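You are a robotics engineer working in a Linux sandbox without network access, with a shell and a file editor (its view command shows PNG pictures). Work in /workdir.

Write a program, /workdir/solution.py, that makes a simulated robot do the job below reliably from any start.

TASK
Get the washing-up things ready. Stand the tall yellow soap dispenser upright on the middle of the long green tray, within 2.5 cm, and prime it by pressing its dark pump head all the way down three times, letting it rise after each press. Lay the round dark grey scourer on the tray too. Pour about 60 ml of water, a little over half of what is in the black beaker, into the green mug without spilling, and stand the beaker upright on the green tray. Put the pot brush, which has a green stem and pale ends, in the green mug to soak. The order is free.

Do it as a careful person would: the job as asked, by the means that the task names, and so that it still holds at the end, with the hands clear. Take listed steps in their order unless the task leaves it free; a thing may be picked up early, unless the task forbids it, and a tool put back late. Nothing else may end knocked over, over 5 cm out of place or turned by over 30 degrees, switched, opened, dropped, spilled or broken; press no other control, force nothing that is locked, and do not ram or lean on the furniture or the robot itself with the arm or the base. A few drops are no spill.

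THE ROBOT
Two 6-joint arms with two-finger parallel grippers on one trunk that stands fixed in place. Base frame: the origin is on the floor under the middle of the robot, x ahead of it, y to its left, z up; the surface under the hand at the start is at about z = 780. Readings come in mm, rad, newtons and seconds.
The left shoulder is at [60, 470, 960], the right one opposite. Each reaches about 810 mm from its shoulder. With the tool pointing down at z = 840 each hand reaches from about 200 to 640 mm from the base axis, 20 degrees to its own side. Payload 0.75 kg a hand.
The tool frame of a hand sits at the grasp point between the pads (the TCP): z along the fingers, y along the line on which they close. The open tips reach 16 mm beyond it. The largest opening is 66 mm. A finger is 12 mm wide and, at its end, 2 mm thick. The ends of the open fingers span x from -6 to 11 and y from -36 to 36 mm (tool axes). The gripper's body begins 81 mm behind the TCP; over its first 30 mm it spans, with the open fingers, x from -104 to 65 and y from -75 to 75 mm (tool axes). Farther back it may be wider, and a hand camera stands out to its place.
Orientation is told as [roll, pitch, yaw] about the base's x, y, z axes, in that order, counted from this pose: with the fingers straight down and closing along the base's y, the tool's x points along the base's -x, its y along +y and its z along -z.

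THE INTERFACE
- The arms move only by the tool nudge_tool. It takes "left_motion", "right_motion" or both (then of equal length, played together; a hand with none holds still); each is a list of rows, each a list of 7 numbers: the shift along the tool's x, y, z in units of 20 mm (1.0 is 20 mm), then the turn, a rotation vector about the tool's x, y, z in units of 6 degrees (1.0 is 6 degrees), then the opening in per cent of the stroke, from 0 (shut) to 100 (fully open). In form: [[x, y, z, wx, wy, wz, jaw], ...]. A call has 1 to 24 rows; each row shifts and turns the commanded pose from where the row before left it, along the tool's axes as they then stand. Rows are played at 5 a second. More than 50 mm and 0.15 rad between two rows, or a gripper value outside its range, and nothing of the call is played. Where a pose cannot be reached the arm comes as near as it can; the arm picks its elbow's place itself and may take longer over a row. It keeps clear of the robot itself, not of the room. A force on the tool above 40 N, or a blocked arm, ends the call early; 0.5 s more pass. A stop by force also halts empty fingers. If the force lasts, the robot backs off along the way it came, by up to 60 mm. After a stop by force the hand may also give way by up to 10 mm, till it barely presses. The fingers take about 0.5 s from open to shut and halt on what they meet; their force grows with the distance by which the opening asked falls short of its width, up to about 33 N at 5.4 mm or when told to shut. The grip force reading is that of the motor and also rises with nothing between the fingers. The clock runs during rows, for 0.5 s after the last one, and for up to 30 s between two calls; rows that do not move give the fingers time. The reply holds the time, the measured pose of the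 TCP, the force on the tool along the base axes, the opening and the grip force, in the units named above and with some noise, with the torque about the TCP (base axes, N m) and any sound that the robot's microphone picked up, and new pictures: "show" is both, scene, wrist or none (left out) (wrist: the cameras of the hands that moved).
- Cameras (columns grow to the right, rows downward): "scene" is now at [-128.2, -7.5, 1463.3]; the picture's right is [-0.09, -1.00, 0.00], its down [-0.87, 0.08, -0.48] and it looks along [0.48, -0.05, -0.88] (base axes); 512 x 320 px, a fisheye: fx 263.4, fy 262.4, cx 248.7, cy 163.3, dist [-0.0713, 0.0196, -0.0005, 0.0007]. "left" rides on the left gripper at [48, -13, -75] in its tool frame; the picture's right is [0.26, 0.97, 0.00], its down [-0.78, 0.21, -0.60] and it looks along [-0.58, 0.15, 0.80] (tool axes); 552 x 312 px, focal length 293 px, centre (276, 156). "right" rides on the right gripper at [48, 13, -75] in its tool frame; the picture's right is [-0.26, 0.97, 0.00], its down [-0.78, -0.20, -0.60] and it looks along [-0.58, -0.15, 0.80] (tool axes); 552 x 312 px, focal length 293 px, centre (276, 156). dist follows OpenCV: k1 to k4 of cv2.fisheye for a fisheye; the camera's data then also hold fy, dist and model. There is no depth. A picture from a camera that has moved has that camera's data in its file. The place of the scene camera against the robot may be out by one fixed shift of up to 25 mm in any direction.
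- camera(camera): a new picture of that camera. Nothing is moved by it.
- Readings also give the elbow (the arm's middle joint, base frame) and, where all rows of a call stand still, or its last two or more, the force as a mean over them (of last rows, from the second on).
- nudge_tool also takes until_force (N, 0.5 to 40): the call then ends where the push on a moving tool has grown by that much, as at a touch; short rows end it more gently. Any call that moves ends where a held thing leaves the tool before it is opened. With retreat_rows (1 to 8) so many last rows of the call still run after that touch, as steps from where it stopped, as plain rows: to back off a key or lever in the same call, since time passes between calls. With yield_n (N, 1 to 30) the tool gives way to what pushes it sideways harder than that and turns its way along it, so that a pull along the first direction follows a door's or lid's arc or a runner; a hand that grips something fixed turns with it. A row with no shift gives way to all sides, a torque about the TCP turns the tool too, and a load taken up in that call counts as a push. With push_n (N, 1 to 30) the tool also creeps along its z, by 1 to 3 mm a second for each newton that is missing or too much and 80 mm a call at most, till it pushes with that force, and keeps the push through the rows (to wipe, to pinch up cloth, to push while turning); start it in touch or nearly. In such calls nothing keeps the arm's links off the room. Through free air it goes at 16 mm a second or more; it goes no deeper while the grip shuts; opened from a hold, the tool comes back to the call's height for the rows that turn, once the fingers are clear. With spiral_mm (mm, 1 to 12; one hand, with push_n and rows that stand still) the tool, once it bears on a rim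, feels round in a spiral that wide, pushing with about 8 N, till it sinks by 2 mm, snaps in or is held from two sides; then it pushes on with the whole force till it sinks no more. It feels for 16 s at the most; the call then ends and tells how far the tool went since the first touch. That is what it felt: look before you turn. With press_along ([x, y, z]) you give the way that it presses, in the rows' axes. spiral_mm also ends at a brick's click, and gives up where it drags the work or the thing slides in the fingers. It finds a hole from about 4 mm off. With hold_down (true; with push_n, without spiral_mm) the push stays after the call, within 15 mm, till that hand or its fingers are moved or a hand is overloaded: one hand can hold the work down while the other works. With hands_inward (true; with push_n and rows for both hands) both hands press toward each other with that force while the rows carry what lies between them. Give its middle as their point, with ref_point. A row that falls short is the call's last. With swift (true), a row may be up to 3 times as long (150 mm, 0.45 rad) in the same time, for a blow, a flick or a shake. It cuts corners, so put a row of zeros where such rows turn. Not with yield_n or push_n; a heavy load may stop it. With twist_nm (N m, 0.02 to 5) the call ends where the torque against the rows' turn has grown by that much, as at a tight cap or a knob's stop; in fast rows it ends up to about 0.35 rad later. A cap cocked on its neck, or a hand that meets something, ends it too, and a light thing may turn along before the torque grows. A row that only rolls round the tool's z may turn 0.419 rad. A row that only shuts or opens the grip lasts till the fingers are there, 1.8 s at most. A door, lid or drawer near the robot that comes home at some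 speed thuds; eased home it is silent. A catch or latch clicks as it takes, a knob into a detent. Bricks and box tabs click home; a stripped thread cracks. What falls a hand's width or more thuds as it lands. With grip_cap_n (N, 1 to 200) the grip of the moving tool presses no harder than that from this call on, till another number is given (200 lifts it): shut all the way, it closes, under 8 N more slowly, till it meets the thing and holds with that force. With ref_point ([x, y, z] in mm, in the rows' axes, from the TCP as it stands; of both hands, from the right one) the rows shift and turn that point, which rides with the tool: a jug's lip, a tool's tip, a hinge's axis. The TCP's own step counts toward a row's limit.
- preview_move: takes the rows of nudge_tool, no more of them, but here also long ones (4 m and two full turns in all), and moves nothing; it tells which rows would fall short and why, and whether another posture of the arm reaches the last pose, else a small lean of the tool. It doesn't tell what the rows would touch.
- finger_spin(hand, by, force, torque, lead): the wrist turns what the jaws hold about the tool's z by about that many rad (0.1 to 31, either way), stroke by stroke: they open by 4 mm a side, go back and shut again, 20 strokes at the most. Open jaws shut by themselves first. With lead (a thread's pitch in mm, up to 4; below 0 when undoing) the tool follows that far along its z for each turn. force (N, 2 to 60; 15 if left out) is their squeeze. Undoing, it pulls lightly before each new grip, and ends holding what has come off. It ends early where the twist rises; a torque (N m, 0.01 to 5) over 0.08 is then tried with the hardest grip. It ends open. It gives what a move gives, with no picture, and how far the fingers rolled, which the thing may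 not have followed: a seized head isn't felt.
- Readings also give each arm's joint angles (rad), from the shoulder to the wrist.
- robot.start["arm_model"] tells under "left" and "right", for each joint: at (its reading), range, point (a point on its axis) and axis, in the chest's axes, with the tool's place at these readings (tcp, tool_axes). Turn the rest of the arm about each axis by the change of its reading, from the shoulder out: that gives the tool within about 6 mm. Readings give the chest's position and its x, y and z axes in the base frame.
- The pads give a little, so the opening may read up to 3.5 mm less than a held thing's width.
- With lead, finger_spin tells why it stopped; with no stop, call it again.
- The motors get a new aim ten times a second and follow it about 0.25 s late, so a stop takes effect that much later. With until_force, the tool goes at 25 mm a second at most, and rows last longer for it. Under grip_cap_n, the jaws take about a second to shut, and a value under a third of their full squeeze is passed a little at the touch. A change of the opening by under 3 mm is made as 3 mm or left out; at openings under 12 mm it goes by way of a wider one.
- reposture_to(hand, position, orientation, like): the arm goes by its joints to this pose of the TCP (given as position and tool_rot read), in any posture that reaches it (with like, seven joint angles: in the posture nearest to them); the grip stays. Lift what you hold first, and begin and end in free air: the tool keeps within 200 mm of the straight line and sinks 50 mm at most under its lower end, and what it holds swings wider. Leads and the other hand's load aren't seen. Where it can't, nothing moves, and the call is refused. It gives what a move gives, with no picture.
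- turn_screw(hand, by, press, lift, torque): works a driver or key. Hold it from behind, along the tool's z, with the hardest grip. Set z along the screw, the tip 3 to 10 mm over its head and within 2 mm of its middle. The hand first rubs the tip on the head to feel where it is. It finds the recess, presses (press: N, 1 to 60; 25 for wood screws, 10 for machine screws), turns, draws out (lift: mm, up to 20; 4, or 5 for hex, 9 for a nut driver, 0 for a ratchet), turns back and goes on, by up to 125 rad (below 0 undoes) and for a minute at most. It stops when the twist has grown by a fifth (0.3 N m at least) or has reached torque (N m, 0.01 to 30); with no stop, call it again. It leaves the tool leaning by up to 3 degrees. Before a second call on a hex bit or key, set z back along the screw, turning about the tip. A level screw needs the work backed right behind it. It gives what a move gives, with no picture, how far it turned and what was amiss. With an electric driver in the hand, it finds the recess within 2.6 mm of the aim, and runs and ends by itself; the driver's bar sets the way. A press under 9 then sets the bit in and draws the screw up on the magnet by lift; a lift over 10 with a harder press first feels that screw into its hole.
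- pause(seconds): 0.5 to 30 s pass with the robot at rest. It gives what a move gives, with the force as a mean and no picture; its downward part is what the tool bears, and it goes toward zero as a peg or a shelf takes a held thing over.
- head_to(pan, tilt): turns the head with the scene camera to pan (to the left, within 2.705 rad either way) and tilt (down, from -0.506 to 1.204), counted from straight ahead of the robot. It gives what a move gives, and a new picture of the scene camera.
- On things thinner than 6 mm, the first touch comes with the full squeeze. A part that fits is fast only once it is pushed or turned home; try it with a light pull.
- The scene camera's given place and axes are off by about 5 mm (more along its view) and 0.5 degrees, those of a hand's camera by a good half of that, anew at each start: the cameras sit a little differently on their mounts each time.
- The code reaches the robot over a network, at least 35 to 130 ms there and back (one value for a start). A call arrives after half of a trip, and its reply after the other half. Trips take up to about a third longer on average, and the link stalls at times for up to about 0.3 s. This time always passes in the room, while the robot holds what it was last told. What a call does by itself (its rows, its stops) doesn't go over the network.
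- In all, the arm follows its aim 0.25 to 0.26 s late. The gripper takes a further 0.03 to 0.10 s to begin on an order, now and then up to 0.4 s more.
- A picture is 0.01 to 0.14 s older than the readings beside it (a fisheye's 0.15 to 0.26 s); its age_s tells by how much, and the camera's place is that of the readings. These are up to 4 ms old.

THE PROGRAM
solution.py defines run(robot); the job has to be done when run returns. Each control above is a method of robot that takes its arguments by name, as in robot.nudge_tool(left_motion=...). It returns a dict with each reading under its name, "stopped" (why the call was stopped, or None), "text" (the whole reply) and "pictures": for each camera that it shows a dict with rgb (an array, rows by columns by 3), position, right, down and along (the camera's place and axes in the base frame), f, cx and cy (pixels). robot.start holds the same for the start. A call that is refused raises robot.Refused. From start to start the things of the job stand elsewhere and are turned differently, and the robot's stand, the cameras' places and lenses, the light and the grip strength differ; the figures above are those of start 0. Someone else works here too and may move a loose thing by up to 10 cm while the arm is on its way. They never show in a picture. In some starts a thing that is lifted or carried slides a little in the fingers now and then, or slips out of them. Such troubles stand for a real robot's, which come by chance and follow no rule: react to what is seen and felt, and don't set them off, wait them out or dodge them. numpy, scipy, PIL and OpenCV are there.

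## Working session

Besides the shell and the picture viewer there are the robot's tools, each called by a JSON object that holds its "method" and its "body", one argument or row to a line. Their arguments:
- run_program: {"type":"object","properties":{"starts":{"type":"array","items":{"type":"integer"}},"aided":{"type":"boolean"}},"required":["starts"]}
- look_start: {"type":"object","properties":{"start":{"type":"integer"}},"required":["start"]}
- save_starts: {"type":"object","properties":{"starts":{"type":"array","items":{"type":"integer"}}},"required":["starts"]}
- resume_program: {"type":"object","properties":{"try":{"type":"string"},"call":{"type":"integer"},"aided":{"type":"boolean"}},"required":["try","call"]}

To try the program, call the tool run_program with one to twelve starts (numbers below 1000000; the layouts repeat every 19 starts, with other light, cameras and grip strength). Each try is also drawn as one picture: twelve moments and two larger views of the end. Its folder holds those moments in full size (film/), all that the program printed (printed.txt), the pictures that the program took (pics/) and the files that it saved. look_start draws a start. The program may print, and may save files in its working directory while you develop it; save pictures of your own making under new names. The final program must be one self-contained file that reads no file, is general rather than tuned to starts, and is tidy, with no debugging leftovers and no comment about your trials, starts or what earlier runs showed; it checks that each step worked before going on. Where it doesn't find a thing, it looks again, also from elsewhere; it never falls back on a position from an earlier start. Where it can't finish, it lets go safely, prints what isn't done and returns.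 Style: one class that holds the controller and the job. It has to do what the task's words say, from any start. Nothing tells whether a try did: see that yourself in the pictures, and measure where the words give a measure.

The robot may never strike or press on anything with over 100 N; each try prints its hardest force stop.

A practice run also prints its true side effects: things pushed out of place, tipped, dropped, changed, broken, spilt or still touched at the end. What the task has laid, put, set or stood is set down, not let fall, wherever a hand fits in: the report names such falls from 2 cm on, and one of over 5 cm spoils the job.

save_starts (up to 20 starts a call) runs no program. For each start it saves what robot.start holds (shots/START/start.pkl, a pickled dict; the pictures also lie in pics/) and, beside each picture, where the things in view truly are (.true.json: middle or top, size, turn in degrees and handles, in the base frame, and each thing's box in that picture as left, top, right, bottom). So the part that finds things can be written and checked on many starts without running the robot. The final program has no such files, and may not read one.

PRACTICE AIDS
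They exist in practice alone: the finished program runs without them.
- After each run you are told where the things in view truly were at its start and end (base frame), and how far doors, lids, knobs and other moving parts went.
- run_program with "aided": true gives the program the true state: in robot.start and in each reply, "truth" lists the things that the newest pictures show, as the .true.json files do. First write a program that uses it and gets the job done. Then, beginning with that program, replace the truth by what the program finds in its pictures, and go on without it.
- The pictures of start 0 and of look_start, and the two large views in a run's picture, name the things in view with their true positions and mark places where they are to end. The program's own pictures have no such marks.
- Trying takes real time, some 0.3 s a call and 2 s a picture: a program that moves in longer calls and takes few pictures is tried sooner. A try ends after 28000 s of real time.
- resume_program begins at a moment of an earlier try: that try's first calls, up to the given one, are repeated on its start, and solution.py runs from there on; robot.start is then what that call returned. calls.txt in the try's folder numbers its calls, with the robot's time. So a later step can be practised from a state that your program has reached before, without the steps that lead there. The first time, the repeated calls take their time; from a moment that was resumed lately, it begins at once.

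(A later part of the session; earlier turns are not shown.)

```bash
cd /workdir && cat src/p4_see.py src/p5_move.py
```

```text
    # Seeing

    def stance(self, name, state=None):
        """The pose of a thing's foot."""
        state, thing = self.state if state is None else state, self.things[name]
        if thing.hand:
            return self.tool(thing.hand) @ thing.grip
        x, y, yaw = state[SLOT[name]]
        return shift(x, y, TABLE + state[SLOT["table"]][0] + thing.lift) @ turn(Z, yaw)

    def forget(self, key, spread):
        """Untie a part of the state from the rest, with a new doubt."""
        slot = SLOT[key]
        self.doubt[slot, :] = self.doubt[:, slot] = 0
        self.doubt[slot, slot] = np.diag(np.square(spread))

    def camera_pose(self, view, state):
        pose = view.given @ from_vector(state[..., SLOT[view.camera]] + state[..., SLOT["picture"]])
        if view.camera == "scene":
            return pose
        return self.misreading(view.camera, view.joints, state[..., SLOT[view.camera + " joints"]]) @ pose

    def camera_slopes(self, view, state):
        """How the camera shifts and turns, in its own axes, with each part of the state."""
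        moved = self.camera_pose(view, state + 1e-4 * np.eye(len(state)))
        return to_vector(np.linalg.inv(self.camera_pose(view, state)) @ moved).T / 1e-4

    def take(self, camera):
        """A new picture, with the likelihood of each colour at each pixel."""
        picture = self.robot.camera(camera=camera)["pictures"][camera]
        given = shift(picture["position"])
        left, _, right = np.linalg.svd(np.column_stack([picture["right"], picture["down"], picture["along"]]))
        given[:3, :3] = left @ right
        view = SimpleNamespace(camera=camera, given=given, rgb=picture["rgb"].astype(np.float32),
                               focal=np.array([picture["f"], picture.get("fy", picture["f"])]),
                               centre=np.array([picture["cx"], picture["cy"]]) - 0.5, fisheye=picture.get("dist"),
                               joints=None if camera == "scene" else self.joints(camera))
        red, green, blue = np.moveaxis(np.log(cv2.GaussianBlur(view.rgb, (0, 0), 0.6) + 8), -1, 0)
        view.shades = np.dstack([red - green, 2.25 * green - blue - 1.25 * red, (red + green + blue) / 3])
        self.cover(view, self.state)
        bare, depth = project(view, self.camera_pose(view, self.state), self.cells[self.relief < 1])
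        bare = bare[(depth > 0) & (pick(view.owner, bare) < 0) & (pick(view.depth, bare) > 0)]
        if len(bare) > 40 or camera not in self.wood:
            self.wood[camera] = np.median(pick(view.shades, bare), 0) if len(bare) else self.wood["scene"]
        odds = {colour: sum(weight / np.prod(spread) * np.exp(-0.5 * np.sum(
            ((view.shades - self.wood[camera] - middle) / spread) ** 2, -1)) for weight, middle, spread in mixture)
            for colour, mixture in COLOURS.items()}
        view.colours = {colour: np.float32(odds[colour] / (odds[colour] + odds["other"] + 1e-30
                                                           + (colour != "wood") * odds["wood"])) for colour in odds}
        return view

    def cover(self, view, state):
        """Paint which thing or arm is expected in front at each pixel, and how far away."""
        camera, patches = self.camera_pose(view, state), []
        for number, (name, thing) in enumerate(self.things.items()):
            for piece in PARTS[name] if thing.found else []:
                points = transform(self.stance(name, state), piece.points)
                pixels, depth = project(view, camera, points)
                if depth.min() > 10:
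                    patches.append((1e4 if name == "tray" else depth.mean(), number, cv2.convexHull(np.float32(pixels))))
        circle = np.column_stack([np.cos(np.arange(12) * np.pi / 6), np.sin(np.arange(12) * np.pi / 6)])
        for hand in set(HANDS) - {view.camera}:
            centres, radii = self.balls(hand, self.joints(hand))
            for pixel, depth, radius in zip(*project(view, camera, centres), radii):
                if depth > 2 * radius:
                    patches.append((depth, len(PARTS), pixel + circle * (radius + 14) * view.focal / depth))
        for outline in FINGER_OUTLINES if view.camera in HANDS else []:
            patches.append((0, len(PARTS), outline * [SIDE[view.camera], 1] * view.focal + view.centre))
        view.depth = np.full(view.rgb.shape[:2], 2e4, np.float32)
        view.owner = np.full(view.rgb.shape[:2], -1, np.float32)
        for depth, number, outline in sorted(patches, key=lambda patch: -patch[0]):
            outline = np.int32(np.clip(outline.reshape(-1, 2), -5000, 5000).round())
            for image, value in ((view.depth, depth), (view.owner, number)):
                cv2.fillConvexPoly(image, outline, float(value))
                cv2.polylines(image, [outline], True, float(value), 3 if depth else 12)
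        view.depth[:2] = view.depth[-2:] = view.depth[:, :2] = view.depth[:, -2:] = 0

    def in_sight(self, view, name, pixels, depth):
        front = pick(view.depth, pixels)
        own = pick(view.owner, pixels) == list(PARTS).index(name)
        return (depth > 20) & (front > 0) & (own | (front > depth))

    def outline(self, view, camera, name, stance, use, count):
        """About count points on a thing's outline: a list of (colour, points, normals, middle)."""
        hulls = [(piece, hull_of(camera, transform(stance, piece.points))) for piece in PARTS[name]]
        hulls = [(piece, corners) for piece, corners in hulls if corners is not None]
        chosen = [(piece, corners) for piece, corners in hulls if use in piece.use]
        length = sum(np.linalg.norm(np.diff(unit(corners - place_of(camera)), axis=0), axis=1).sum()
                     for _, corners in chosen)
        found = []
        for piece, corners in chosen:
            points, normals = rim_points(camera, corners, max(length / count, 1.5 / view.focal[0]))
            free = np.ones(len(points), bool)
            for other, other_corners in hulls:
                if other is not piece and (use != "turn" or other.use != use):
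                    free &= ~within(camera, other_corners, points)
            if free.any():
                found.append((piece.colour, points[free], normals[free], transform(stance, piece.points).mean(0)))
        return found

    def match(self, view, cameras, name, stance, offsets=np.zeros(3), use="find"):
        """How well a thing fits the picture, for several cameras or offsets: (contrast, share in sight)."""
        camera = cameras.reshape(-1, 4, 4)[0]
        total = seen = np.zeros(np.broadcast_shapes(cameras.shape[:-2], offsets.shape[:-1]))
        count = 0
        for colour, points, normals, middle in self.outline(view, camera, name, stance, use, 44):
            if colour is None:
                continue
            gap = np.maximum(2.5, 1.3 * np.linalg.norm(points - place_of(camera), axis=1) / view.focal[0])[:, None]
            room = np.sum((points - middle) * normals, 1, keepdims=True)
            inward = np.minimum(np.where(np.arange(len(points))[:, None] % 2, gap, 3 * gap), 0.8 * room)
            outward = np.where(np.arange(len(points))[:, None] % 2, 1.2 * gap, 3 * gap)
            inner, depth = project(view, cameras, points - inward * normals + offsets[..., None, :])
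            outer, _ = project(view, cameras, points + outward * normals + offsets[..., None, :])
            visible = self.in_sight(view, name, inner, depth) & self.in_sight(view, name, outer, depth)
            contrast = pick(view.colours[colour], inner) - pick(view.colours[colour], outer)
            total, seen, count = total + np.sum(contrast * visible, -1), seen + visible.sum(-1), count + len(points)
        return total / np.maximum(seen, max(0.35 * count, 1)), seen / max(count, 1)

    def search(self, view, camera, name, stance, reach, step, turns=(0,)):
        """The best fit of a thing near a stance: (contrast, share in sight, stance)."""
        ticks = np.arange(-(reach // step), reach // step + 1) * step
        offsets = np.array([(x, y, 0) for x in ticks for y in ticks], float)
        best = (-1, 0, stance)
        for angle in turns:
            turned = stance @ turn(Z, angle)
            contrast, share = self.match(view, camera, name, turned, offsets)
            index = np.argmax(contrast - 0.03 * np.linalg.norm(offsets, axis=1) / reach)
            if contrast[index] > best[0]:
                best = (contrast[index], share[index], shift(offsets[index]) @ turned)
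        return best

    def hunt(self, view, camera, name, middles, reach):
        """The best fit of a thing anywhere near some points."""
        long = name == "tray"
        turns = np.arange(0, np.pi, 15 * DEG) if long else (0,)
        starts = [shift(x, y, place_of(self.stance(name))[Z]) @ turn(Z, self.state[SLOT[name]][2]) for x, y in middles]
        fits = [self.search(view, camera, name, start, reach, 14 if long else 7, turns) for start in starts]
        fits = [self.search(view, camera, name, fit[2], 12, 3, np.arange(-9, 10, 3) * DEG if long else (0,))
                for fit in sorted(fits, key=lambda fit: -fit[0])[:3]]
        return max(fits, key=lambda fit: fit[0])

    def align(self, view):
        """A state near the estimate in which the known things roughly fit the picture."""
        slopes = self.camera_slopes(view, self.state)
        spread = slopes @ self.doubt @ slopes.T
        if np.sqrt(np.trace(spread[3:, 3:])) < 1.2 * DEG:
            return self.state.copy()
        root, camera = np.linalg.cholesky(spread), self.camera_pose(view, self.state)
        random = np.random.default_rng(0)
        best = np.zeros((1, 6))
        for count, scatter in ((5000, 1.15), (1500, 0.4), (1000, 0.2), (700, 0.1), (500, 0.05)):
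            tries = np.vstack([best, best[random.integers(len(best), size=count)]
                               + scatter * random.normal(size=(count, 6))])
            cameras = camera @ from_vector(tries @ root.T)
            score = -0.012 * np.sum(tries ** 2, 1)
            for name in self.standing():
                contrast, share = self.match(view, cameras, name, self.stance(name))
                score += contrast * np.sqrt(share)
            best = tries[np.argsort(-score)[:count // 100]]
        return self.state + self.doubt @ slopes.T @ np.linalg.solve(spread, root @ best[0])

    def standing(self):
        return [name for name, thing in self.things.items() if thing.found and not thing.hand]

    def settle(self, name, stance, spread):
        """Note that a thing now stands about there."""
        thing = self.things[name]
        yaw = np.arctan2(stance[Y, X], stance[X, X])
        thing.votes = 0.25 * np.cos(TURNS - yaw) ** 9 * thing.found
        thing.found, thing.hand, thing.lift = True, None, 0.0
        for base in {"tray": (), "brush": ("tray", "mug")}.get(name, ("tray",)):
            if self.things[base].found and self.rests_on(base, place_of(stance), 0):
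                thing.lift = FLOOR
        self.state[SLOT[name]] = *place_of(stance)[:2], yaw
        self.forget(name, [spread, spread, DOUBT[name][2]])

    def rests_on(self, base, point, margin):
        if base == "tray":
            return beyond_rim(self.stance(base), point[None])[0] < -margin
        return np.linalg.norm((point - place_of(self.stance(base)))[:2]) < INSIDE[base][0] - margin

    def recognise(self, view, guess, name):
        """Look for a thing where it is expected and round about, and put its place in the guess."""
        camera = self.camera_pose(view, guess)
        if self.things[name].found:
            expected = self.stance(name)
            if self.match(view, camera, name, expected)[1] < 0.25:
                return False
            contrast, _, stance = self.search(view, camera, name, expected, 7.5, 1.5)
            if contrast < 0.8:
                better, share, elsewhere = self.hunt(view, camera, name, [place_of(expected)[:2]], 120)
                if better > max(contrast + 0.2, 0.5) and share > 0.4:
                    contrast, stance = better, elsewhere
                    self.settle(name, stance, 20)
            if contrast < 0.3:
                return False
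        else:
            middles = itertools.product(*[np.arange(low + 85, high, 175) for low, high in np.reshape(WORK_AREA, (2, 2))])
            contrast, share, stance = self.hunt(view, camera, name, list(middles), 91)
            if contrast < 0.5 or share < 0.5:
                return False
            self.settle(name, stance, 40)
        guess[SLOT[name]] = *place_of(stance)[:2], self.state[SLOT[name]][2]
        return True

    def vote_on_turn(self, view, guess, name):
        """Weigh how a thing is turned, by its handle, nozzle or long side."""
        thing, camera, slot = self.things[name], self.camera_pose(view, guess), SLOT[name].stop - 1
        foot = shift(place_of(self.stance(name, guess)))
        weight = min(1, 300 / np.linalg.norm(place_of(foot) - place_of(camera)))
        fits = np.array([self.match(view, camera, name, foot @ turn(Z, angle), use="turn") for angle in TURNS])
        thing.votes += weight * (fits[:, 0] - 0.15) * np.sqrt(fits[:, 1])
        best = TURNS[thing.votes.argmax()]
        if name in ("mug", "dispenser") or abs(np.sin(best - guess[slot])) > 0.3:
            self.state[slot] = guess[slot] = best
            self.doubt[slot, :] = self.doubt[:, slot] = 0
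            self.doubt[slot, slot] = DOUBT[name][2] ** 2

    def find_edges(self, view, colour, pixels, normals, reach):
        """How far along the normals the picture's edges lie, and how clear they are (0 to 1)."""
        offsets = np.arange(-reach - 1.5, reach + 1.6, 0.5)
        shades = profile(view.shades, pixels, normals, offsets) * [1.5, 0.9, 0.6]
        strength = np.linalg.norm(shades[:, 6:] - shades[:, :-6], axis=2)
        if colour:
            likeness = profile(view.colours[colour], pixels, normals, offsets)
            strength *= 0.5 + np.clip(likeness[:, :-6] - likeness[:, 6:], -0.3, 1)
        offsets = offsets[3:-3]
        best = np.argmax(strength * np.exp(-0.5 * (offsets / reach) ** 2), 1)
        across = profile(view.rgb, pixels + normals * offsets[best, None], normals, np.arange(-2.5, 2.6, 0.5))
        inner, outer = across[:, :2].mean(1, keepdims=True), across[:, -2:].mean(1, keepdims=True)
        blend = np.clip(np.sum((across - outer) * (inner - outer), 2) / (np.sum((inner - outer) ** 2, 2) + 1), 0, 1)
        return offsets[best] + blend.sum(1) / 2 - 2.57, np.clip(strength[np.arange(len(best)), best] / 0.25, 0, 1)

    def edge_equations(self, view, guess, name, slopes, reach):
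        """What a thing's edges say about the state: (slopes, misses, weights), in pixels."""
        camera, stance = self.camera_pose(view, guess), self.stance(name, guess)
        equations = []
        for colour, points, normals, _ in self.outline(view, camera, name, stance, "fit", 160):
            pixels, depth = project(view, camera, points)
            nudged = [project(view, camera, points + 0.1 * way)[0] - pixels
                      for way in (*np.eye(3), np.cross(normals, unit(points - place_of(camera))), normals)]
            across = unit(nudged[3][:, ::-1] * [1, -1])
            across *= np.sign(np.sum(across * nudged[4], 1, keepdims=True))
            visible = np.all([self.in_sight(view, name, pixels + side * across, depth) for side in (-3, 3)], 0)
            if not visible.any():
                continue
            pull = np.column_stack([np.sum(step * across, 1) / 0.1 for step in nudged[:3]])
            rows = -np.hstack([pull @ camera[:3, :3], np.cross(points - place_of(camera), pull) @ camera[:3, :3]]) @ slopes
            rows[:, SLOT["table"]] = pull[:, 2:]
            rows[:, SLOT[name]][:, :2] = pull[:, :2]
            if name in ("tray", "brush"):
                rows[:, SLOT[name]][:, 2] = np.cross(points - place_of(stance), pull)[:, Z]
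            misses, clarity = self.find_edges(view, colour, pixels, across, reach)
            weights = clarity ** 2 / (0.45 ** 2 + (0.35 * view.focal[0] / depth) ** 2)
            equations.append((rows[visible], misses[visible], weights[visible]))
        if not equations:
            return np.zeros((0, len(guess))), np.zeros(0), np.zeros(0)
        rows, misses, weights = (np.concatenate(column) for column in zip(*equations))
        return rows, misses, weights * min(0.35, 16 / len(rows))

    def fit_outlines(self, view, guess, names):
        """Update the filter from the edges of these things."""
        prior = np.linalg.inv(self.doubt)
        for reach in (4, 3, 2, 2) if view.camera == "scene" else (8, 6, 4, 3, 2):
            slopes = self.camera_slopes(view, guess)
            rows, misses, weights = (np.concatenate(column) for column in zip(
                *[self.edge_equations(view, guess, name, slopes, reach) for name in names]))
            step = np.zeros(len(guess))
            for _ in range(4):
                trusted = rows.T * weights / (1 + ((misses - rows @ step) / (0.4 * reach)) ** 2)
                knowledge = prior + trusted @ rows
                step = np.linalg.solve(knowledge, trusted @ misses + prior @ (self.state - guess))
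            guess = guess + step
        self.state, self.doubt = guess, np.linalg.inv(knowledge)

    def carve(self, view):
        """Lower the relief of the clutter wherever the picture shows wood or a known thing beyond it."""
        pixels, depth = project(view, self.camera_pose(view, self.state), self.cells + RELIEF_LEVELS[:, None, None] * [0, 0, 1])
        owner, front = pick(view.owner, pixels), pick(view.depth, pixels)
        wood = pick(cv2.blur(view.colours["wood"], (3, 3)), pixels) > 0.5
        open_view = (depth > 30) & (front > depth)
        self.clear |= open_view & np.where(owner < 0, wood, owner < len(PARTS))
        self.blocked |= open_view & (owner < 0) & ~wood
        solid = np.cumprod(self.blocked & ~self.clear, 0)
        self.relief = solid.sum(0) * RELIEF_LEVELS[1]
        self.room = None

    def look(self, camera):
        """Take a picture and learn from it; the view's "seen" names the things that it showed."""
        self.state[SLOT["picture"]] = 0
        self.forget("picture", np.multiply(DOUBT["picture"], 0.3 if camera == "scene" else 1))
        drift = np.zeros(len(self.state))
        if camera in HANDS:
            arm = self.arms[camera]
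            drift[SLOT[camera + " joints"]] = 0.15 * DEG * min(1, np.linalg.norm(self.joints(camera) - arm.seen_from))
            arm.seen_from = self.joints(camera)
        for name in PARTS:
            drift[SLOT[name]] = 0.3, 0.3, 0.1 * DEG
        self.doubt += np.diag(drift ** 2)
        view = self.take(camera)
        guess, view.seen = self.align(view), []
        for name in sorted(PARTS, key=lambda name: not self.things[name].found):
            self.cover(view, guess)
            if not self.things[name].hand and self.recognise(view, guess, name):
                view.seen.append(name)
                if any("turn" in piece.use for piece in PARTS[name]):
                    self.vote_on_turn(view, guess, name)
        if view.seen:
            self.cover(view, guess)
            self.fit_outlines(view, guess, view.seen)
            self.cover(view, self.state)
            self.carve(view)
        return view

    def water_in(self, view, vessel):
        """The ml of water that a picture shows in a vessel, or None if the water's edge is not clear."""
        camera = np.linalg.inv(self.stance(vessel)) @ self.camera_pose(view, self.state)
        eye, rim = place_of(camera), HEIGHT[vessel]
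        angles = np.arctan2(-eye[Y], -eye[X]) + np.linspace(-1, 1, 31)
        ring = np.column_stack([np.cos(angles), np.sin(angles), 0 * angles])
        shade = view.shades @ np.float32(WATER_SHADE[vessel])
        levels, steps = np.arange(FLOOR, rim - 10, 0.25), []
        for level in levels:
            points = ring * inner_radius(vessel, level) + [0, 0, level]
            pixels, depth = project(view, camera, points)
            through = points + (eye - points) * (rim - level) / (eye[Z] - level)
            visible = self.in_sight(view, vessel, pixels, depth) & (np.hypot(*through.T[:2]) < INSIDE[vessel][1] - 3)
            across = profile(shade, pixels, unit(project(view, camera, points + ring)[0] - pixels), np.array([-1, 1]))
            steps.append(np.clip(across[:, 0] - across[:, 1], -0.2, 0.8)[visible].sum() / max(visible.sum(), 15))
        steps = np.array(steps)
        peak = (steps > 0.7 * steps.max()) & (np.abs(levels - levels[steps.argmax()]) < 6)
        if steps.max() < 0.1:
            return None
        return volume(vessel, np.average(levels[peak], weights=steps[peak] - 0.7 * steps.max()))

    # Moving

    def joints(self, hand):
        """The joint angles as they read."""
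        return np.delete(self.readings[hand + "_joint angles"], 2)

    def joint_errors(self, hand):
        return self.state[SLOT[hand + " joints"]]

    def pose_at(self, hand, joints):
        """Where the tool truly is when the joints read so."""
        return forward(hand, joints + self.joint_errors(hand))

    def misreading(self, hand, joints, errors):
        """What takes a pose on the hand from where it reads to where it is."""
        return forward(hand, joints + errors) @ np.linalg.inv(forward(hand, joints))

    def read_pose(self, hand):
        roll, pitch, yaw = self.readings[hand + "_tool_rot"]
        return shift(self.readings[hand + "_position"]) @ turn(Z, yaw) @ turn(Y, pitch) @ turn(X, roll) @ turn(Y, np.pi)

    def tool(self, hand):
        return self.misreading(hand, self.joints(hand), self.joint_errors(hand)) @ self.read_pose(hand)

    def solve(self, hand, poses, bend):
        """The joint readings that truly bring the tool to these poses; NaN where none do."""
        joints = inverse(hand, poses, bend) - self.joint_errors(hand)
        joints[~np.all((joints > JOINT_LOW + 0.04) & (joints < JOINT_HIGH - 0.04), -1)] = np.nan
        return joints

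    def follow(self, hand, poses, joints):
        """The joint path through poses that goes on from joints without a jump, or None."""
        path = []
        for options in np.stack([self.solve(hand, poses, bend) for bend in (1, -1)], 1):
            gaps = np.nan_to_num(np.abs(options - joints).max(1), nan=np.inf)
            if gaps.min() > 1.6:
                return None
            joints = options[gaps.argmin()]
            path.append(joints)

    def commands_for(self, hand, start, path):
        """The commands under which the soft joints follow a path."""
        arm, commands = self.arms[hand], []
        reaches = np.linalg.norm((place_of(forward(hand, path)) - SHOULDER[hand])[:, :2], axis=1)
        for before, joints, reach in zip([start, *path], path, reaches):
            arm.sliding = np.clip(arm.sliding + (joints - before) / (0.2 * DEG), -1, 1)
            command = (joints + arm.trim[0] - reach * SAG_BY_REACH
                       + arm.sliding * (arm.trim[1] + FRICTION + reach * FRICTION_BY_REACH))
            commands.append(np.clip(command, JOINT_LOW + 0.01, JOINT_HIGH - 0.01))
        return np.array(commands)

    def send(self, hand, commands, **options):
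        """Play joint commands, one a row; tell whether all were played."""
        arm = self.arms[hand]
        limit = 3 if options.get("swift") else 1
        poses = [forward(hand, arm.command)]
        for start, end in zip([arm.command, *commands], commands):
            step = to_vector(np.linalg.inv(poses[-1]) @ forward(hand, end))
            count = int(max(np.linalg.norm(step[:3]) / 46, np.linalg.norm(step[3:]) / 0.14) / limit) + 1
            poses.extend(forward(hand, np.linspace(start, end, count + 1)[1:]))
        steps = to_vector(np.linalg.inv(poses[:-1]) @ np.array(poses[1:])) / np.repeat([20, 6 * DEG], 3)
        rows = np.column_stack([steps, np.full(len(steps), arm.jaw)]).tolist()
        for first in range(0, len(rows), 24):
            self.readings = self.robot.nudge_tool(**{hand + "_motion": rows[first:first + 24]}, **options)
            if self.readings["stopped"] or any("out of reach" in key for key in self.readings):
                arm.command, arm.sliding = self.joints(hand), np.zeros(6)
                return False
        arm.command = commands[-1]
        if abs(arm.command[3] - self.joints(hand)[3]) > 2:
            arm.command = inverse(hand, poses[-1], np.sign(self.joints(hand)[4]))
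            return False
        return True

    def glide(self, hand, path, pace, free=True):
        """Follow a joint path at pace (mm a row), easing in and out; in free air, learn from the miss."""
        path = refine(np.vstack([self.joints(hand), path]), 0.02)
        poses = forward(hand, path)
        steps = to_vector(np.linalg.inv(poses[:-1]) @ poses[1:])
        effort = np.max([np.linalg.norm(steps[:, :3], axis=1) / pace,
                         np.linalg.norm(steps[:, 3:], axis=1) / (0.04 + 0.002 * pace),
                         np.abs(np.diff(path, axis=0)).max(1) / 0.13], 0)
        rows = np.r_[0, np.cumsum(effort + 1e-6)]
        marks = np.linspace(0, rows[-1], int(rows[-1] / 19) + 2)
        for start, end in zip(marks, marks[1:]):
            count = int(end - start) + (3 if end - start > 2 else 2)
            speeds = np.minimum(np.minimum(np.arange(count), np.arange(count)[::-1]) + 0.7, 3)
            progress = start + (end - start) * np.cumsum(speeds) / speeds.sum()
            piece = np.column_stack([np.interp(progress, rows, angles) for angles in path.T])
            if not self.send(hand, self.commands_for(hand, self.joints(hand), piece)):
                return False
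        if free:
            arm, miss = self.arms[hand], path[-1] - self.joints(hand)
            if abs(path[-1, 4]) < 10 * DEG:
                miss[[3, 5]] = (miss[3] + miss[5]) / 4
            miss = np.clip(miss, -1.5 * DEG, 1.5 * DEG)
            arm.trim = np.clip(arm.trim + [0.6 * miss, 0.25 * miss * arm.sliding], *TRIM_RANGE)
        return True

    def move_to(self, hand, pose, pace=14, within=None, free=True):
        """Move straight to a pose; with within, go on correcting till the tool is that near."""
        for _ in range(4):
            path = self.follow(hand, between(self.tool(hand), pose), self.joints(hand))
            if path is None:
                raise Setback(f"the {hand} hand cannot reach its goal")
            played = self.glide(hand, path, pace, free)
            miss = np.linalg.norm(place_of(self.tool(hand)) - place_of(pose))
            if played and (within is None or miss < within):
                return
            if not played and not free:
                break
        if not played or miss > 4 * within:
            raise Setback(f"the {hand} hand is held up")

    def sink(self, hand, step, reach):
        """Lower the aim step by step; after each, yield how far the tool has sunk, lags, and just went."""
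        start, aim, sunk = self.tool(hand), self.joints(hand), 0.0
        for depth in np.arange(step, reach, step):
            path = self.follow(hand, shift(0, 0, [-depth]) @ start, aim)
            if path is None or not self.send(hand, self.commands_for(hand, aim, path)):
                return
            aim, before, sunk = path[-1], sunk, place_of(start - self.tool(hand))[Z]
            yield sunk, depth - sunk, sunk - before

    def set_jaw(self, hand, width):
        """Open or shut the fingers to a width, and tell the width that they come to."""
        arm = self.arms[hand]
        arm.jaw = float(np.clip(100 * width / OPENING, 0, 100))
        self.send(hand, np.tile(arm.command, (3, 1)))
        return self.readings[hand + "_width"]

    def rest_joints(self, hand):
        return self.solve(hand, aimed([290, 470 * SIDE[hand], TABLE + 400], 0, np.pi / 2), 1)

    def wake(self, hand):
        """Bring an arm to its resting pose, from where its commands are counted."""
        joints = self.rest_joints(hand)
        pose = forward(hand, joints)
        self.readings = self.robot.reposture_to(hand=hand, position=place_of(pose).tolist(), orientation=[0.0] * 3,
                                                like=np.insert(joints, 2, 0).tolist())
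        self.arms[hand].command = joints
```

```bash
cd /workdir && cat src/p6_plan.py
```

```text
    # Planning

    def layout(self):
        """The stance of each thing that stands somewhere known."""
        return {name: self.stance(name) for name in self.standing()}

    def held_by(self, hand):
        return next((name for name, thing in self.things.items() if thing.hand == hand), None)

    def clutter_gap(self, points):
        """How far points are from whatever else the pictures have shown on the table."""
        if self.room is None:
            relief = self.relief.reshape(len(RELIEF_GRID[X]), -1, 1)
            self.room = ndimage.distance_transform_edt(np.arange(1, 40) * RELIEF_STEP >= relief) * RELIEF_STEP
        cells = (points - [RELIEF_GRID[X][0], RELIEF_GRID[Y][0], TABLE]) / RELIEF_STEP
        inside = np.clip(cells, 0, np.subtract(self.room.shape, 1))
        nearest = tuple(np.moveaxis(inside.round().astype(int), -1, 0))
        return self.room[nearest] + RELIEF_STEP * np.linalg.norm(cells - inside, axis=-1)

    def crowding(self, centres, reaches, layout):
        """The cost of balls (..., count, 3) that come near the things of a layout."""
        cost = np.zeros(centres.shape[:-2])
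        for name, stance in layout.items():
            x, y, z = np.moveaxis(transform(np.linalg.inv(stance), centres), -1, 0)
            gaps = [np.hypot(np.maximum(np.hypot(x - middle, y) - radius, 0), z - np.clip(z, bottom, top))
                    for middle, radius, bottom, top in COLUMNS[name]]
            if name == "tray":
                gaps = [np.hypot(beyond_rim(stance, centres), np.maximum(z - HEIGHT[name], 0)) + 5]
            cost += nearness((np.min(gaps, 0) - reaches).min(-1)) * (0.4 if name == "tray" else 1)
        return cost

    def risk(self, hand, joints, layout, slack=0.0, load=False):
        """The cost of postures by how near the arm, and with load what it holds, comes to anything."""
        centres, radii = self.balls(hand, joints)
        reaches = 1.4 * radii + 4 + slack
        name = load and self.held_by(hand)
        if name:
            body = np.array([(x, 0, z, radius) for x, radius, bottom, top in COLUMNS[name]
                             for z in np.arange(bottom + min(0.6 * radius, (top - bottom) / 2), top, radius)])
            centres = np.concatenate([centres, transform(self.pose_at(hand, joints) @ self.things[name].grip, body[:, :3])], -2)
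            radii, reaches = np.r_[radii, body[:, 3]], np.r_[reaches, body[:, 3] + 4 + slack]
        floor = centres[..., Z] - TABLE - self.state[SLOT["table"]] - 1.25 * radii - slack
        clutter = (self.clutter_gap(centres) - reaches).min(-1)
        others, other_radii = (part[::3] for part in self.balls(OTHER[hand], self.joints(OTHER[hand])))
        apart = np.linalg.norm(centres[..., ::3, None, :] - others, axis=-1) - other_radii - radii[::3, None] - 90
        return (self.crowding(centres, reaches, layout) + excess(-floor.min(-1), 0, 3) + excess(-clutter, -5, 12)
                + nearness(apart.min((-2, -1))))

    def rate(self, hand, poses, layout):
        """Rate options that are each a run of tool poses (hold, option, step), for both bends of the wrist."""
        joints = np.concatenate([self.solve(hand, poses, bend) for bend in (1, -1)], 1)
        possible = ~np.isnan(joints).any((2, 3))
        runs, cost = joints[possible], np.full(possible.shape, np.inf)
        if len(runs):
            strain = (excess(-runs[..., 2], -0.8, 0.25) + excess(-np.abs(runs[..., 4]), -0.42, 0.13)
                      + excess(np.maximum(runs - JOINT_HIGH, JOINT_LOW - runs).max(-1), -0.2, 0.1))
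            jumps = excess(np.abs(np.diff(runs, axis=1)).max(-1), 0.6, 0.3).sum(1)
            cost[possible] = (self.risk(hand, runs, layout) + strain).max(1) + jumps
        return SimpleNamespace(cost=cost, joints=np.nan_to_num(joints), poses=np.tile(poses, (1, 2, 1, 1, 1)))

    def stops_at(self, hand, name, holds, point, layout, azimuths=None):
        """Ways to have a thing stand at a point in the hand: lifted, standing, and with the hand drawn back."""
        azimuths = bearing(hand, point) + AZIMUTHS if azimuths is None else azimuths
        poses = shift(point) @ turn(Z, azimuths) @ holds[:, None]
        in_mug = name == "brush" and np.linalg.norm(point - place_of(layout["mug"])) < 25
        runs = np.stack([shift(0, 0, HEIGHT["mug"] + 25 if in_mug else LIFT) @ poses, poses,
                         poses @ shift(0, 0, -STAND_OFF)], 2)
        stops = self.rate(hand, runs, {other: layout[other] for other in layout
                                       if other != name and not (in_mug and other == "mug")})
        stops.cost += 0.3 * (1 - np.cos(np.tile(azimuths, 2) - bearing(hand, point)))
        return stops

    def stops_to_pour(self, hand, holds, layout):
        """Ways to tip the beaker over the mug: forward, or more or less to one side."""
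        mug = place_of(layout["mug"])
        azimuths, sides = (grid.ravel() for grid in np.meshgrid(bearing(hand, mug) + AZIMUTHS, POUR_SIDES))
        runs = (pouring(mug, (azimuths + sides)[:, None], np.array([0, 30, 52, 73]) * DEG, POUR_GAP)
                @ turn(Z, -sides)[:, None] @ holds[:, None, None])
        stops = self.rate(hand, runs, {name: layout[name] for name in layout if name != "beaker"})
        stops.cost += np.tile(sides / (60 * DEG), 2) ** 2
        stops.headings, stops.sides = np.tile(azimuths + sides, 2), np.tile(sides, 2)
        return stops

    def choose(self, chain, joints=None):
        """The best first of some stops that follow each other with one hold: (cost, hold, option)."""
        def change(before, after):
            return 0.4 * (before[..., 3] - after[..., 3]) ** 2 + 2.0 * (before[..., 4] * after[..., 4] < 0)

        cost = chain[-1].cost
        for stops, later in zip(chain[-2::-1], chain[::-1]):
            cost = stops.cost + (change(stops.joints[:, :, None, 0], later.joints[:, None, :, 0]) + cost[:, None]).min(2)
        if joints is not None:
            cost = cost + change(joints, chain[0].joints[:, :, 0])
        return cost.min(), *np.unravel_index(cost.argmin(), cost.shape)

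    def plan_move(self, name, goal, layout, pour, hands=HANDS):
        """The best hand and grasp to bring a thing to a goal, by way of the mug if it is to be poured."""
        plans = []
        for hand in hands:
            holds, stance = holds_on(name), layout[name]
            along_bar = np.arctan2(stance[Y, X], stance[X, X]) + np.array([0, np.pi]) if name == "brush" else None
            chain = [self.stops_at(hand, name, holds, place_of(stance), layout, along_bar),
                     self.stops_at(hand, name, holds, goal, layout)]
            if pour and np.isfinite(self.choose(chain)[0]):
                chain.insert(1, self.stops_to_pour(hand, holds, layout))
            cost, hold, option = self.choose(chain)
            plans.append(SimpleNamespace(cost=cost, name=name, hand=hand, pour=pour, origin=place_of(stance),
                                         grasp=chain[0].poses[hold, option, 1], ready=chain[0].joints[hold, option, 2]))
        return min(plans, key=lambda plan: plan.cost)

    def plan_press(self, layout, hands=HANDS):
        """The best hand and pose to set shut fingertips on the pump head."""
        stance, plans = layout["dispenser"], []
        head = transform(stance, np.array([[3, 0, HEIGHT["dispenser"]]]))[0]
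        dips = np.arange(15, 61, 9)[:, None] * DEG
        for hand in hands:
            azimuths = bearing(hand, head) + AZIMUTHS
            poses = aimed(head, azimuths, dips) @ shift(-TIP)
            stops = self.rate(hand, shift(0, 0, [35, -30]) @ poses[:, :, None],
                              {name: layout[name] for name in layout if name != "dispenser"})
            over_nozzle = np.maximum(-np.cos(azimuths - np.arctan2(stance[Y, X], stance[X, X])), 0)
            stops.cost += np.tile(excess(-dips, -40 * DEG, 20 * DEG) * (1 + over_nozzle), 2)
            cost, dip, option = self.choose([stops])
            plans.append(SimpleNamespace(cost=cost, hand=hand, ready=stops.joints[dip, option, 0], origin=place_of(stance),
                                         touch=poses[dip, option % len(azimuths)]))
        return min(plans, key=lambda plan: plan.cost)

    def free_spots(self, name, layout):
        """Points on the bare table where a thing can stand with room around it."""
        spots = np.array([(x, y, place_of(layout["tray"])[Z]) for x in range(300, 561, 50) for y in range(-300, 301, 50)])
        others = {other: layout[other] for other in layout if other != name}
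        roomy = self.crowding(spots[:, None] + [0, 0, 10], 65, others) < 0.5
        return spots[roomy & (self.clutter_gap(spots) > 55) & (beyond_rim(layout["tray"], spots) > 50)]

    def viewpoint(self, hand, point, distance, elevation):
        """The best posture from which the hand's camera sees a point between the fingertips: (cost, joints)."""
        eye = EYE * [1, SIDE[hand], 1]
        ray = unit([0, 0, TIP[Z]] - eye)
        stretch, drop, swing = (grid.ravel() for grid in np.meshgrid(
            [1, 1.2, 1.45, 1.75], np.arange(-8, 25, 8) * DEG, np.arange(-45, 46, 15) * DEG))
        poses = (aimed(point, bearing(hand, point) + swing, elevation - drop + np.arctan2(-ray[X], ray[Z]))
                 @ shift(-eye - distance * stretch[:, None] * ray))
        layout = self.layout()
        stops = self.rate(hand, poses[None, :, None], layout)
        sight = point + np.linspace(0.1, 1, 10)[:, None] * (transform(poses, eye[None]) - point)
        hiding = {name: stance for name, stance in layout.items()
                  if name != "tray" and np.linalg.norm((place_of(stance) - point)[:2]) > 30}
        stops.cost += np.tile(np.minimum(self.crowding(sight, 15, hiding), 5) + 2 * (stretch - 1)
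                              + (drop / (13 * DEG)) ** 2 + (swing / (50 * DEG)) ** 2, 2)
        cost, _, option = self.choose([stops], self.joints(hand))
        return cost, stops.joints[0, option, 0]

    def route(self, hand, goal):
        """The safest short joint path to a goal, by a net of waypoints; what is held stays upright."""
        ends, name = np.array([self.joints(hand), goal]), self.held_by(hand)
        first, last = self.pose_at(hand, ends)
        random = np.random.default_rng(int(self.readings["t"]))
        shares = np.r_[np.zeros(11), np.ones(11), random.uniform(0.1, 0.9, 24)]
        offsets = np.column_stack([random.normal(0, 55, (len(shares), 2)), random.uniform(0, 240, len(shares))])
        offsets[:4] = offsets[11:15] = np.outer([35, 75, 125, 190], [0, 0, 1])
        poses = shift(place_of(first) + shares[:, None] * place_of(last - first) + offsets)
        swing = to_vector(last @ np.linalg.inv(first))[3:]
        poses[:, :3, :3] = Rotation.from_rotvec(shares[:, None] * swing).as_matrix() @ first[:3, :3]
        options = np.stack([self.solve(hand, poses, bend) for bend in (1, -1)], 1)
        gaps = np.nan_to_num(np.abs(options - (ends[0] + shares[:, None] * (goal - ends[0]))[:, None]).max(2), nan=9)
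        nodes = np.vstack([ends, self.rest_joints(hand), options[np.arange(len(shares)), gaps.argmin(1)][gaps.min(1) < 9]])
        starts, stops = np.triu_indices(len(nodes), 1)
        places = place_of(forward(hand, nodes))
        lengths = np.maximum(np.linalg.norm(places[stops] - places[starts], axis=1),
                             150 * np.abs(nodes[stops] - nodes[starts]).max(1))
        counts = (lengths / 28).astype(int) + 1
        edge = np.repeat(np.arange(len(counts)), counts)
        along = (np.arange(len(edge)) - np.repeat(np.cumsum(counts) - counts, counts) + 0.5) / counts[edge]
        samples = nodes[starts[edge]] + along[:, None] * (nodes[stops] - nodes[starts])[edge]
        cost = 0.3 + self.risk(hand, samples, self.layout(), slack=10, load=True) + excess(-samples[:, 2], -0.6, 0.2)
        if name:
            upright = (self.pose_at(hand, samples) @ self.things[name].grip)[:, Z, Z]
            cost += excess(np.arccos(np.minimum(upright, 1)), 3 * DEG, 4 * DEG)
        net = np.zeros((len(nodes), len(nodes)))
        net[starts, stops] = 0.1 + np.bincount(edge, cost) * lengths / counts / 100
        before = csgraph.dijkstra(net, directed=False, indices=1, return_predecessors=True)[1]
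        order = [0]
        while order[-1] != 1:
            order.append(before[order[-1]])
        return nodes[order[1:]]

    def goal_of(self, name, layout, side):
        """Where a thing's foot belongs; side (+1, -1) tells at which end of the tray the beaker stands."""
        if name == "brush":
            return place_of(layout["mug"]) + [0, 0, FLOOR]
        along = layout["tray"][:3, X] * np.sign(layout["tray"][Y, X])
        return place_of(layout["tray"]) + [0, 0, FLOOR] + along * side * TRAY_END * {"beaker": 1, "scourer": -1}.get(name, 0)

    def plan_order(self, todo, layout, side, known):
        """The cost of moving all these things in the best order, and the plan for the first of them."""
        if todo and todo not in known:
            ways = []
            for name in sorted(todo):
                if name != "brush" or not self.must_pour() or "beaker" not in todo:
                    goal = self.goal_of(name, layout, side)
                    plan = self.plan_move(name, goal, layout, name == "beaker" and self.must_pour())
                    later = self.plan_order(todo - {name}, {**layout, name: shift(goal)}, side, known)[0]
                    ways.append((min(plan.cost, 2 * HOPELESS) + later + 0.01 * len(todo) * min(plan.cost, 99), plan))
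            known[todo] = min(ways, key=lambda way: way[0])
        return known.get(todo, (0, None))

    def plan_relay(self, name, goal, layout, pour):
        """A spot from which a thing can go on to a goal that is too far for one move: (plan, spot)."""
        spots = self.free_spots(name, layout)
        spots = spots[np.argsort(np.linalg.norm(spots[:, :2] - [430, 0], axis=1))[:14]]
        ways = [(self.plan_move(name, spot, layout, pour and early),
                 self.plan_move(name, goal, {**layout, name: shift(spot)}, pour and not early), spot)
                for spot in spots for early in {pour, False}]
        ways = [way for way in ways if max(way[0].cost, way[1].cost) < HOPELESS]
        if not ways:
            raise Setback(f"there is no way to move the {name}")
        return min(ways, key=lambda way: way[0].cost + way[1].cost)[::2]
```

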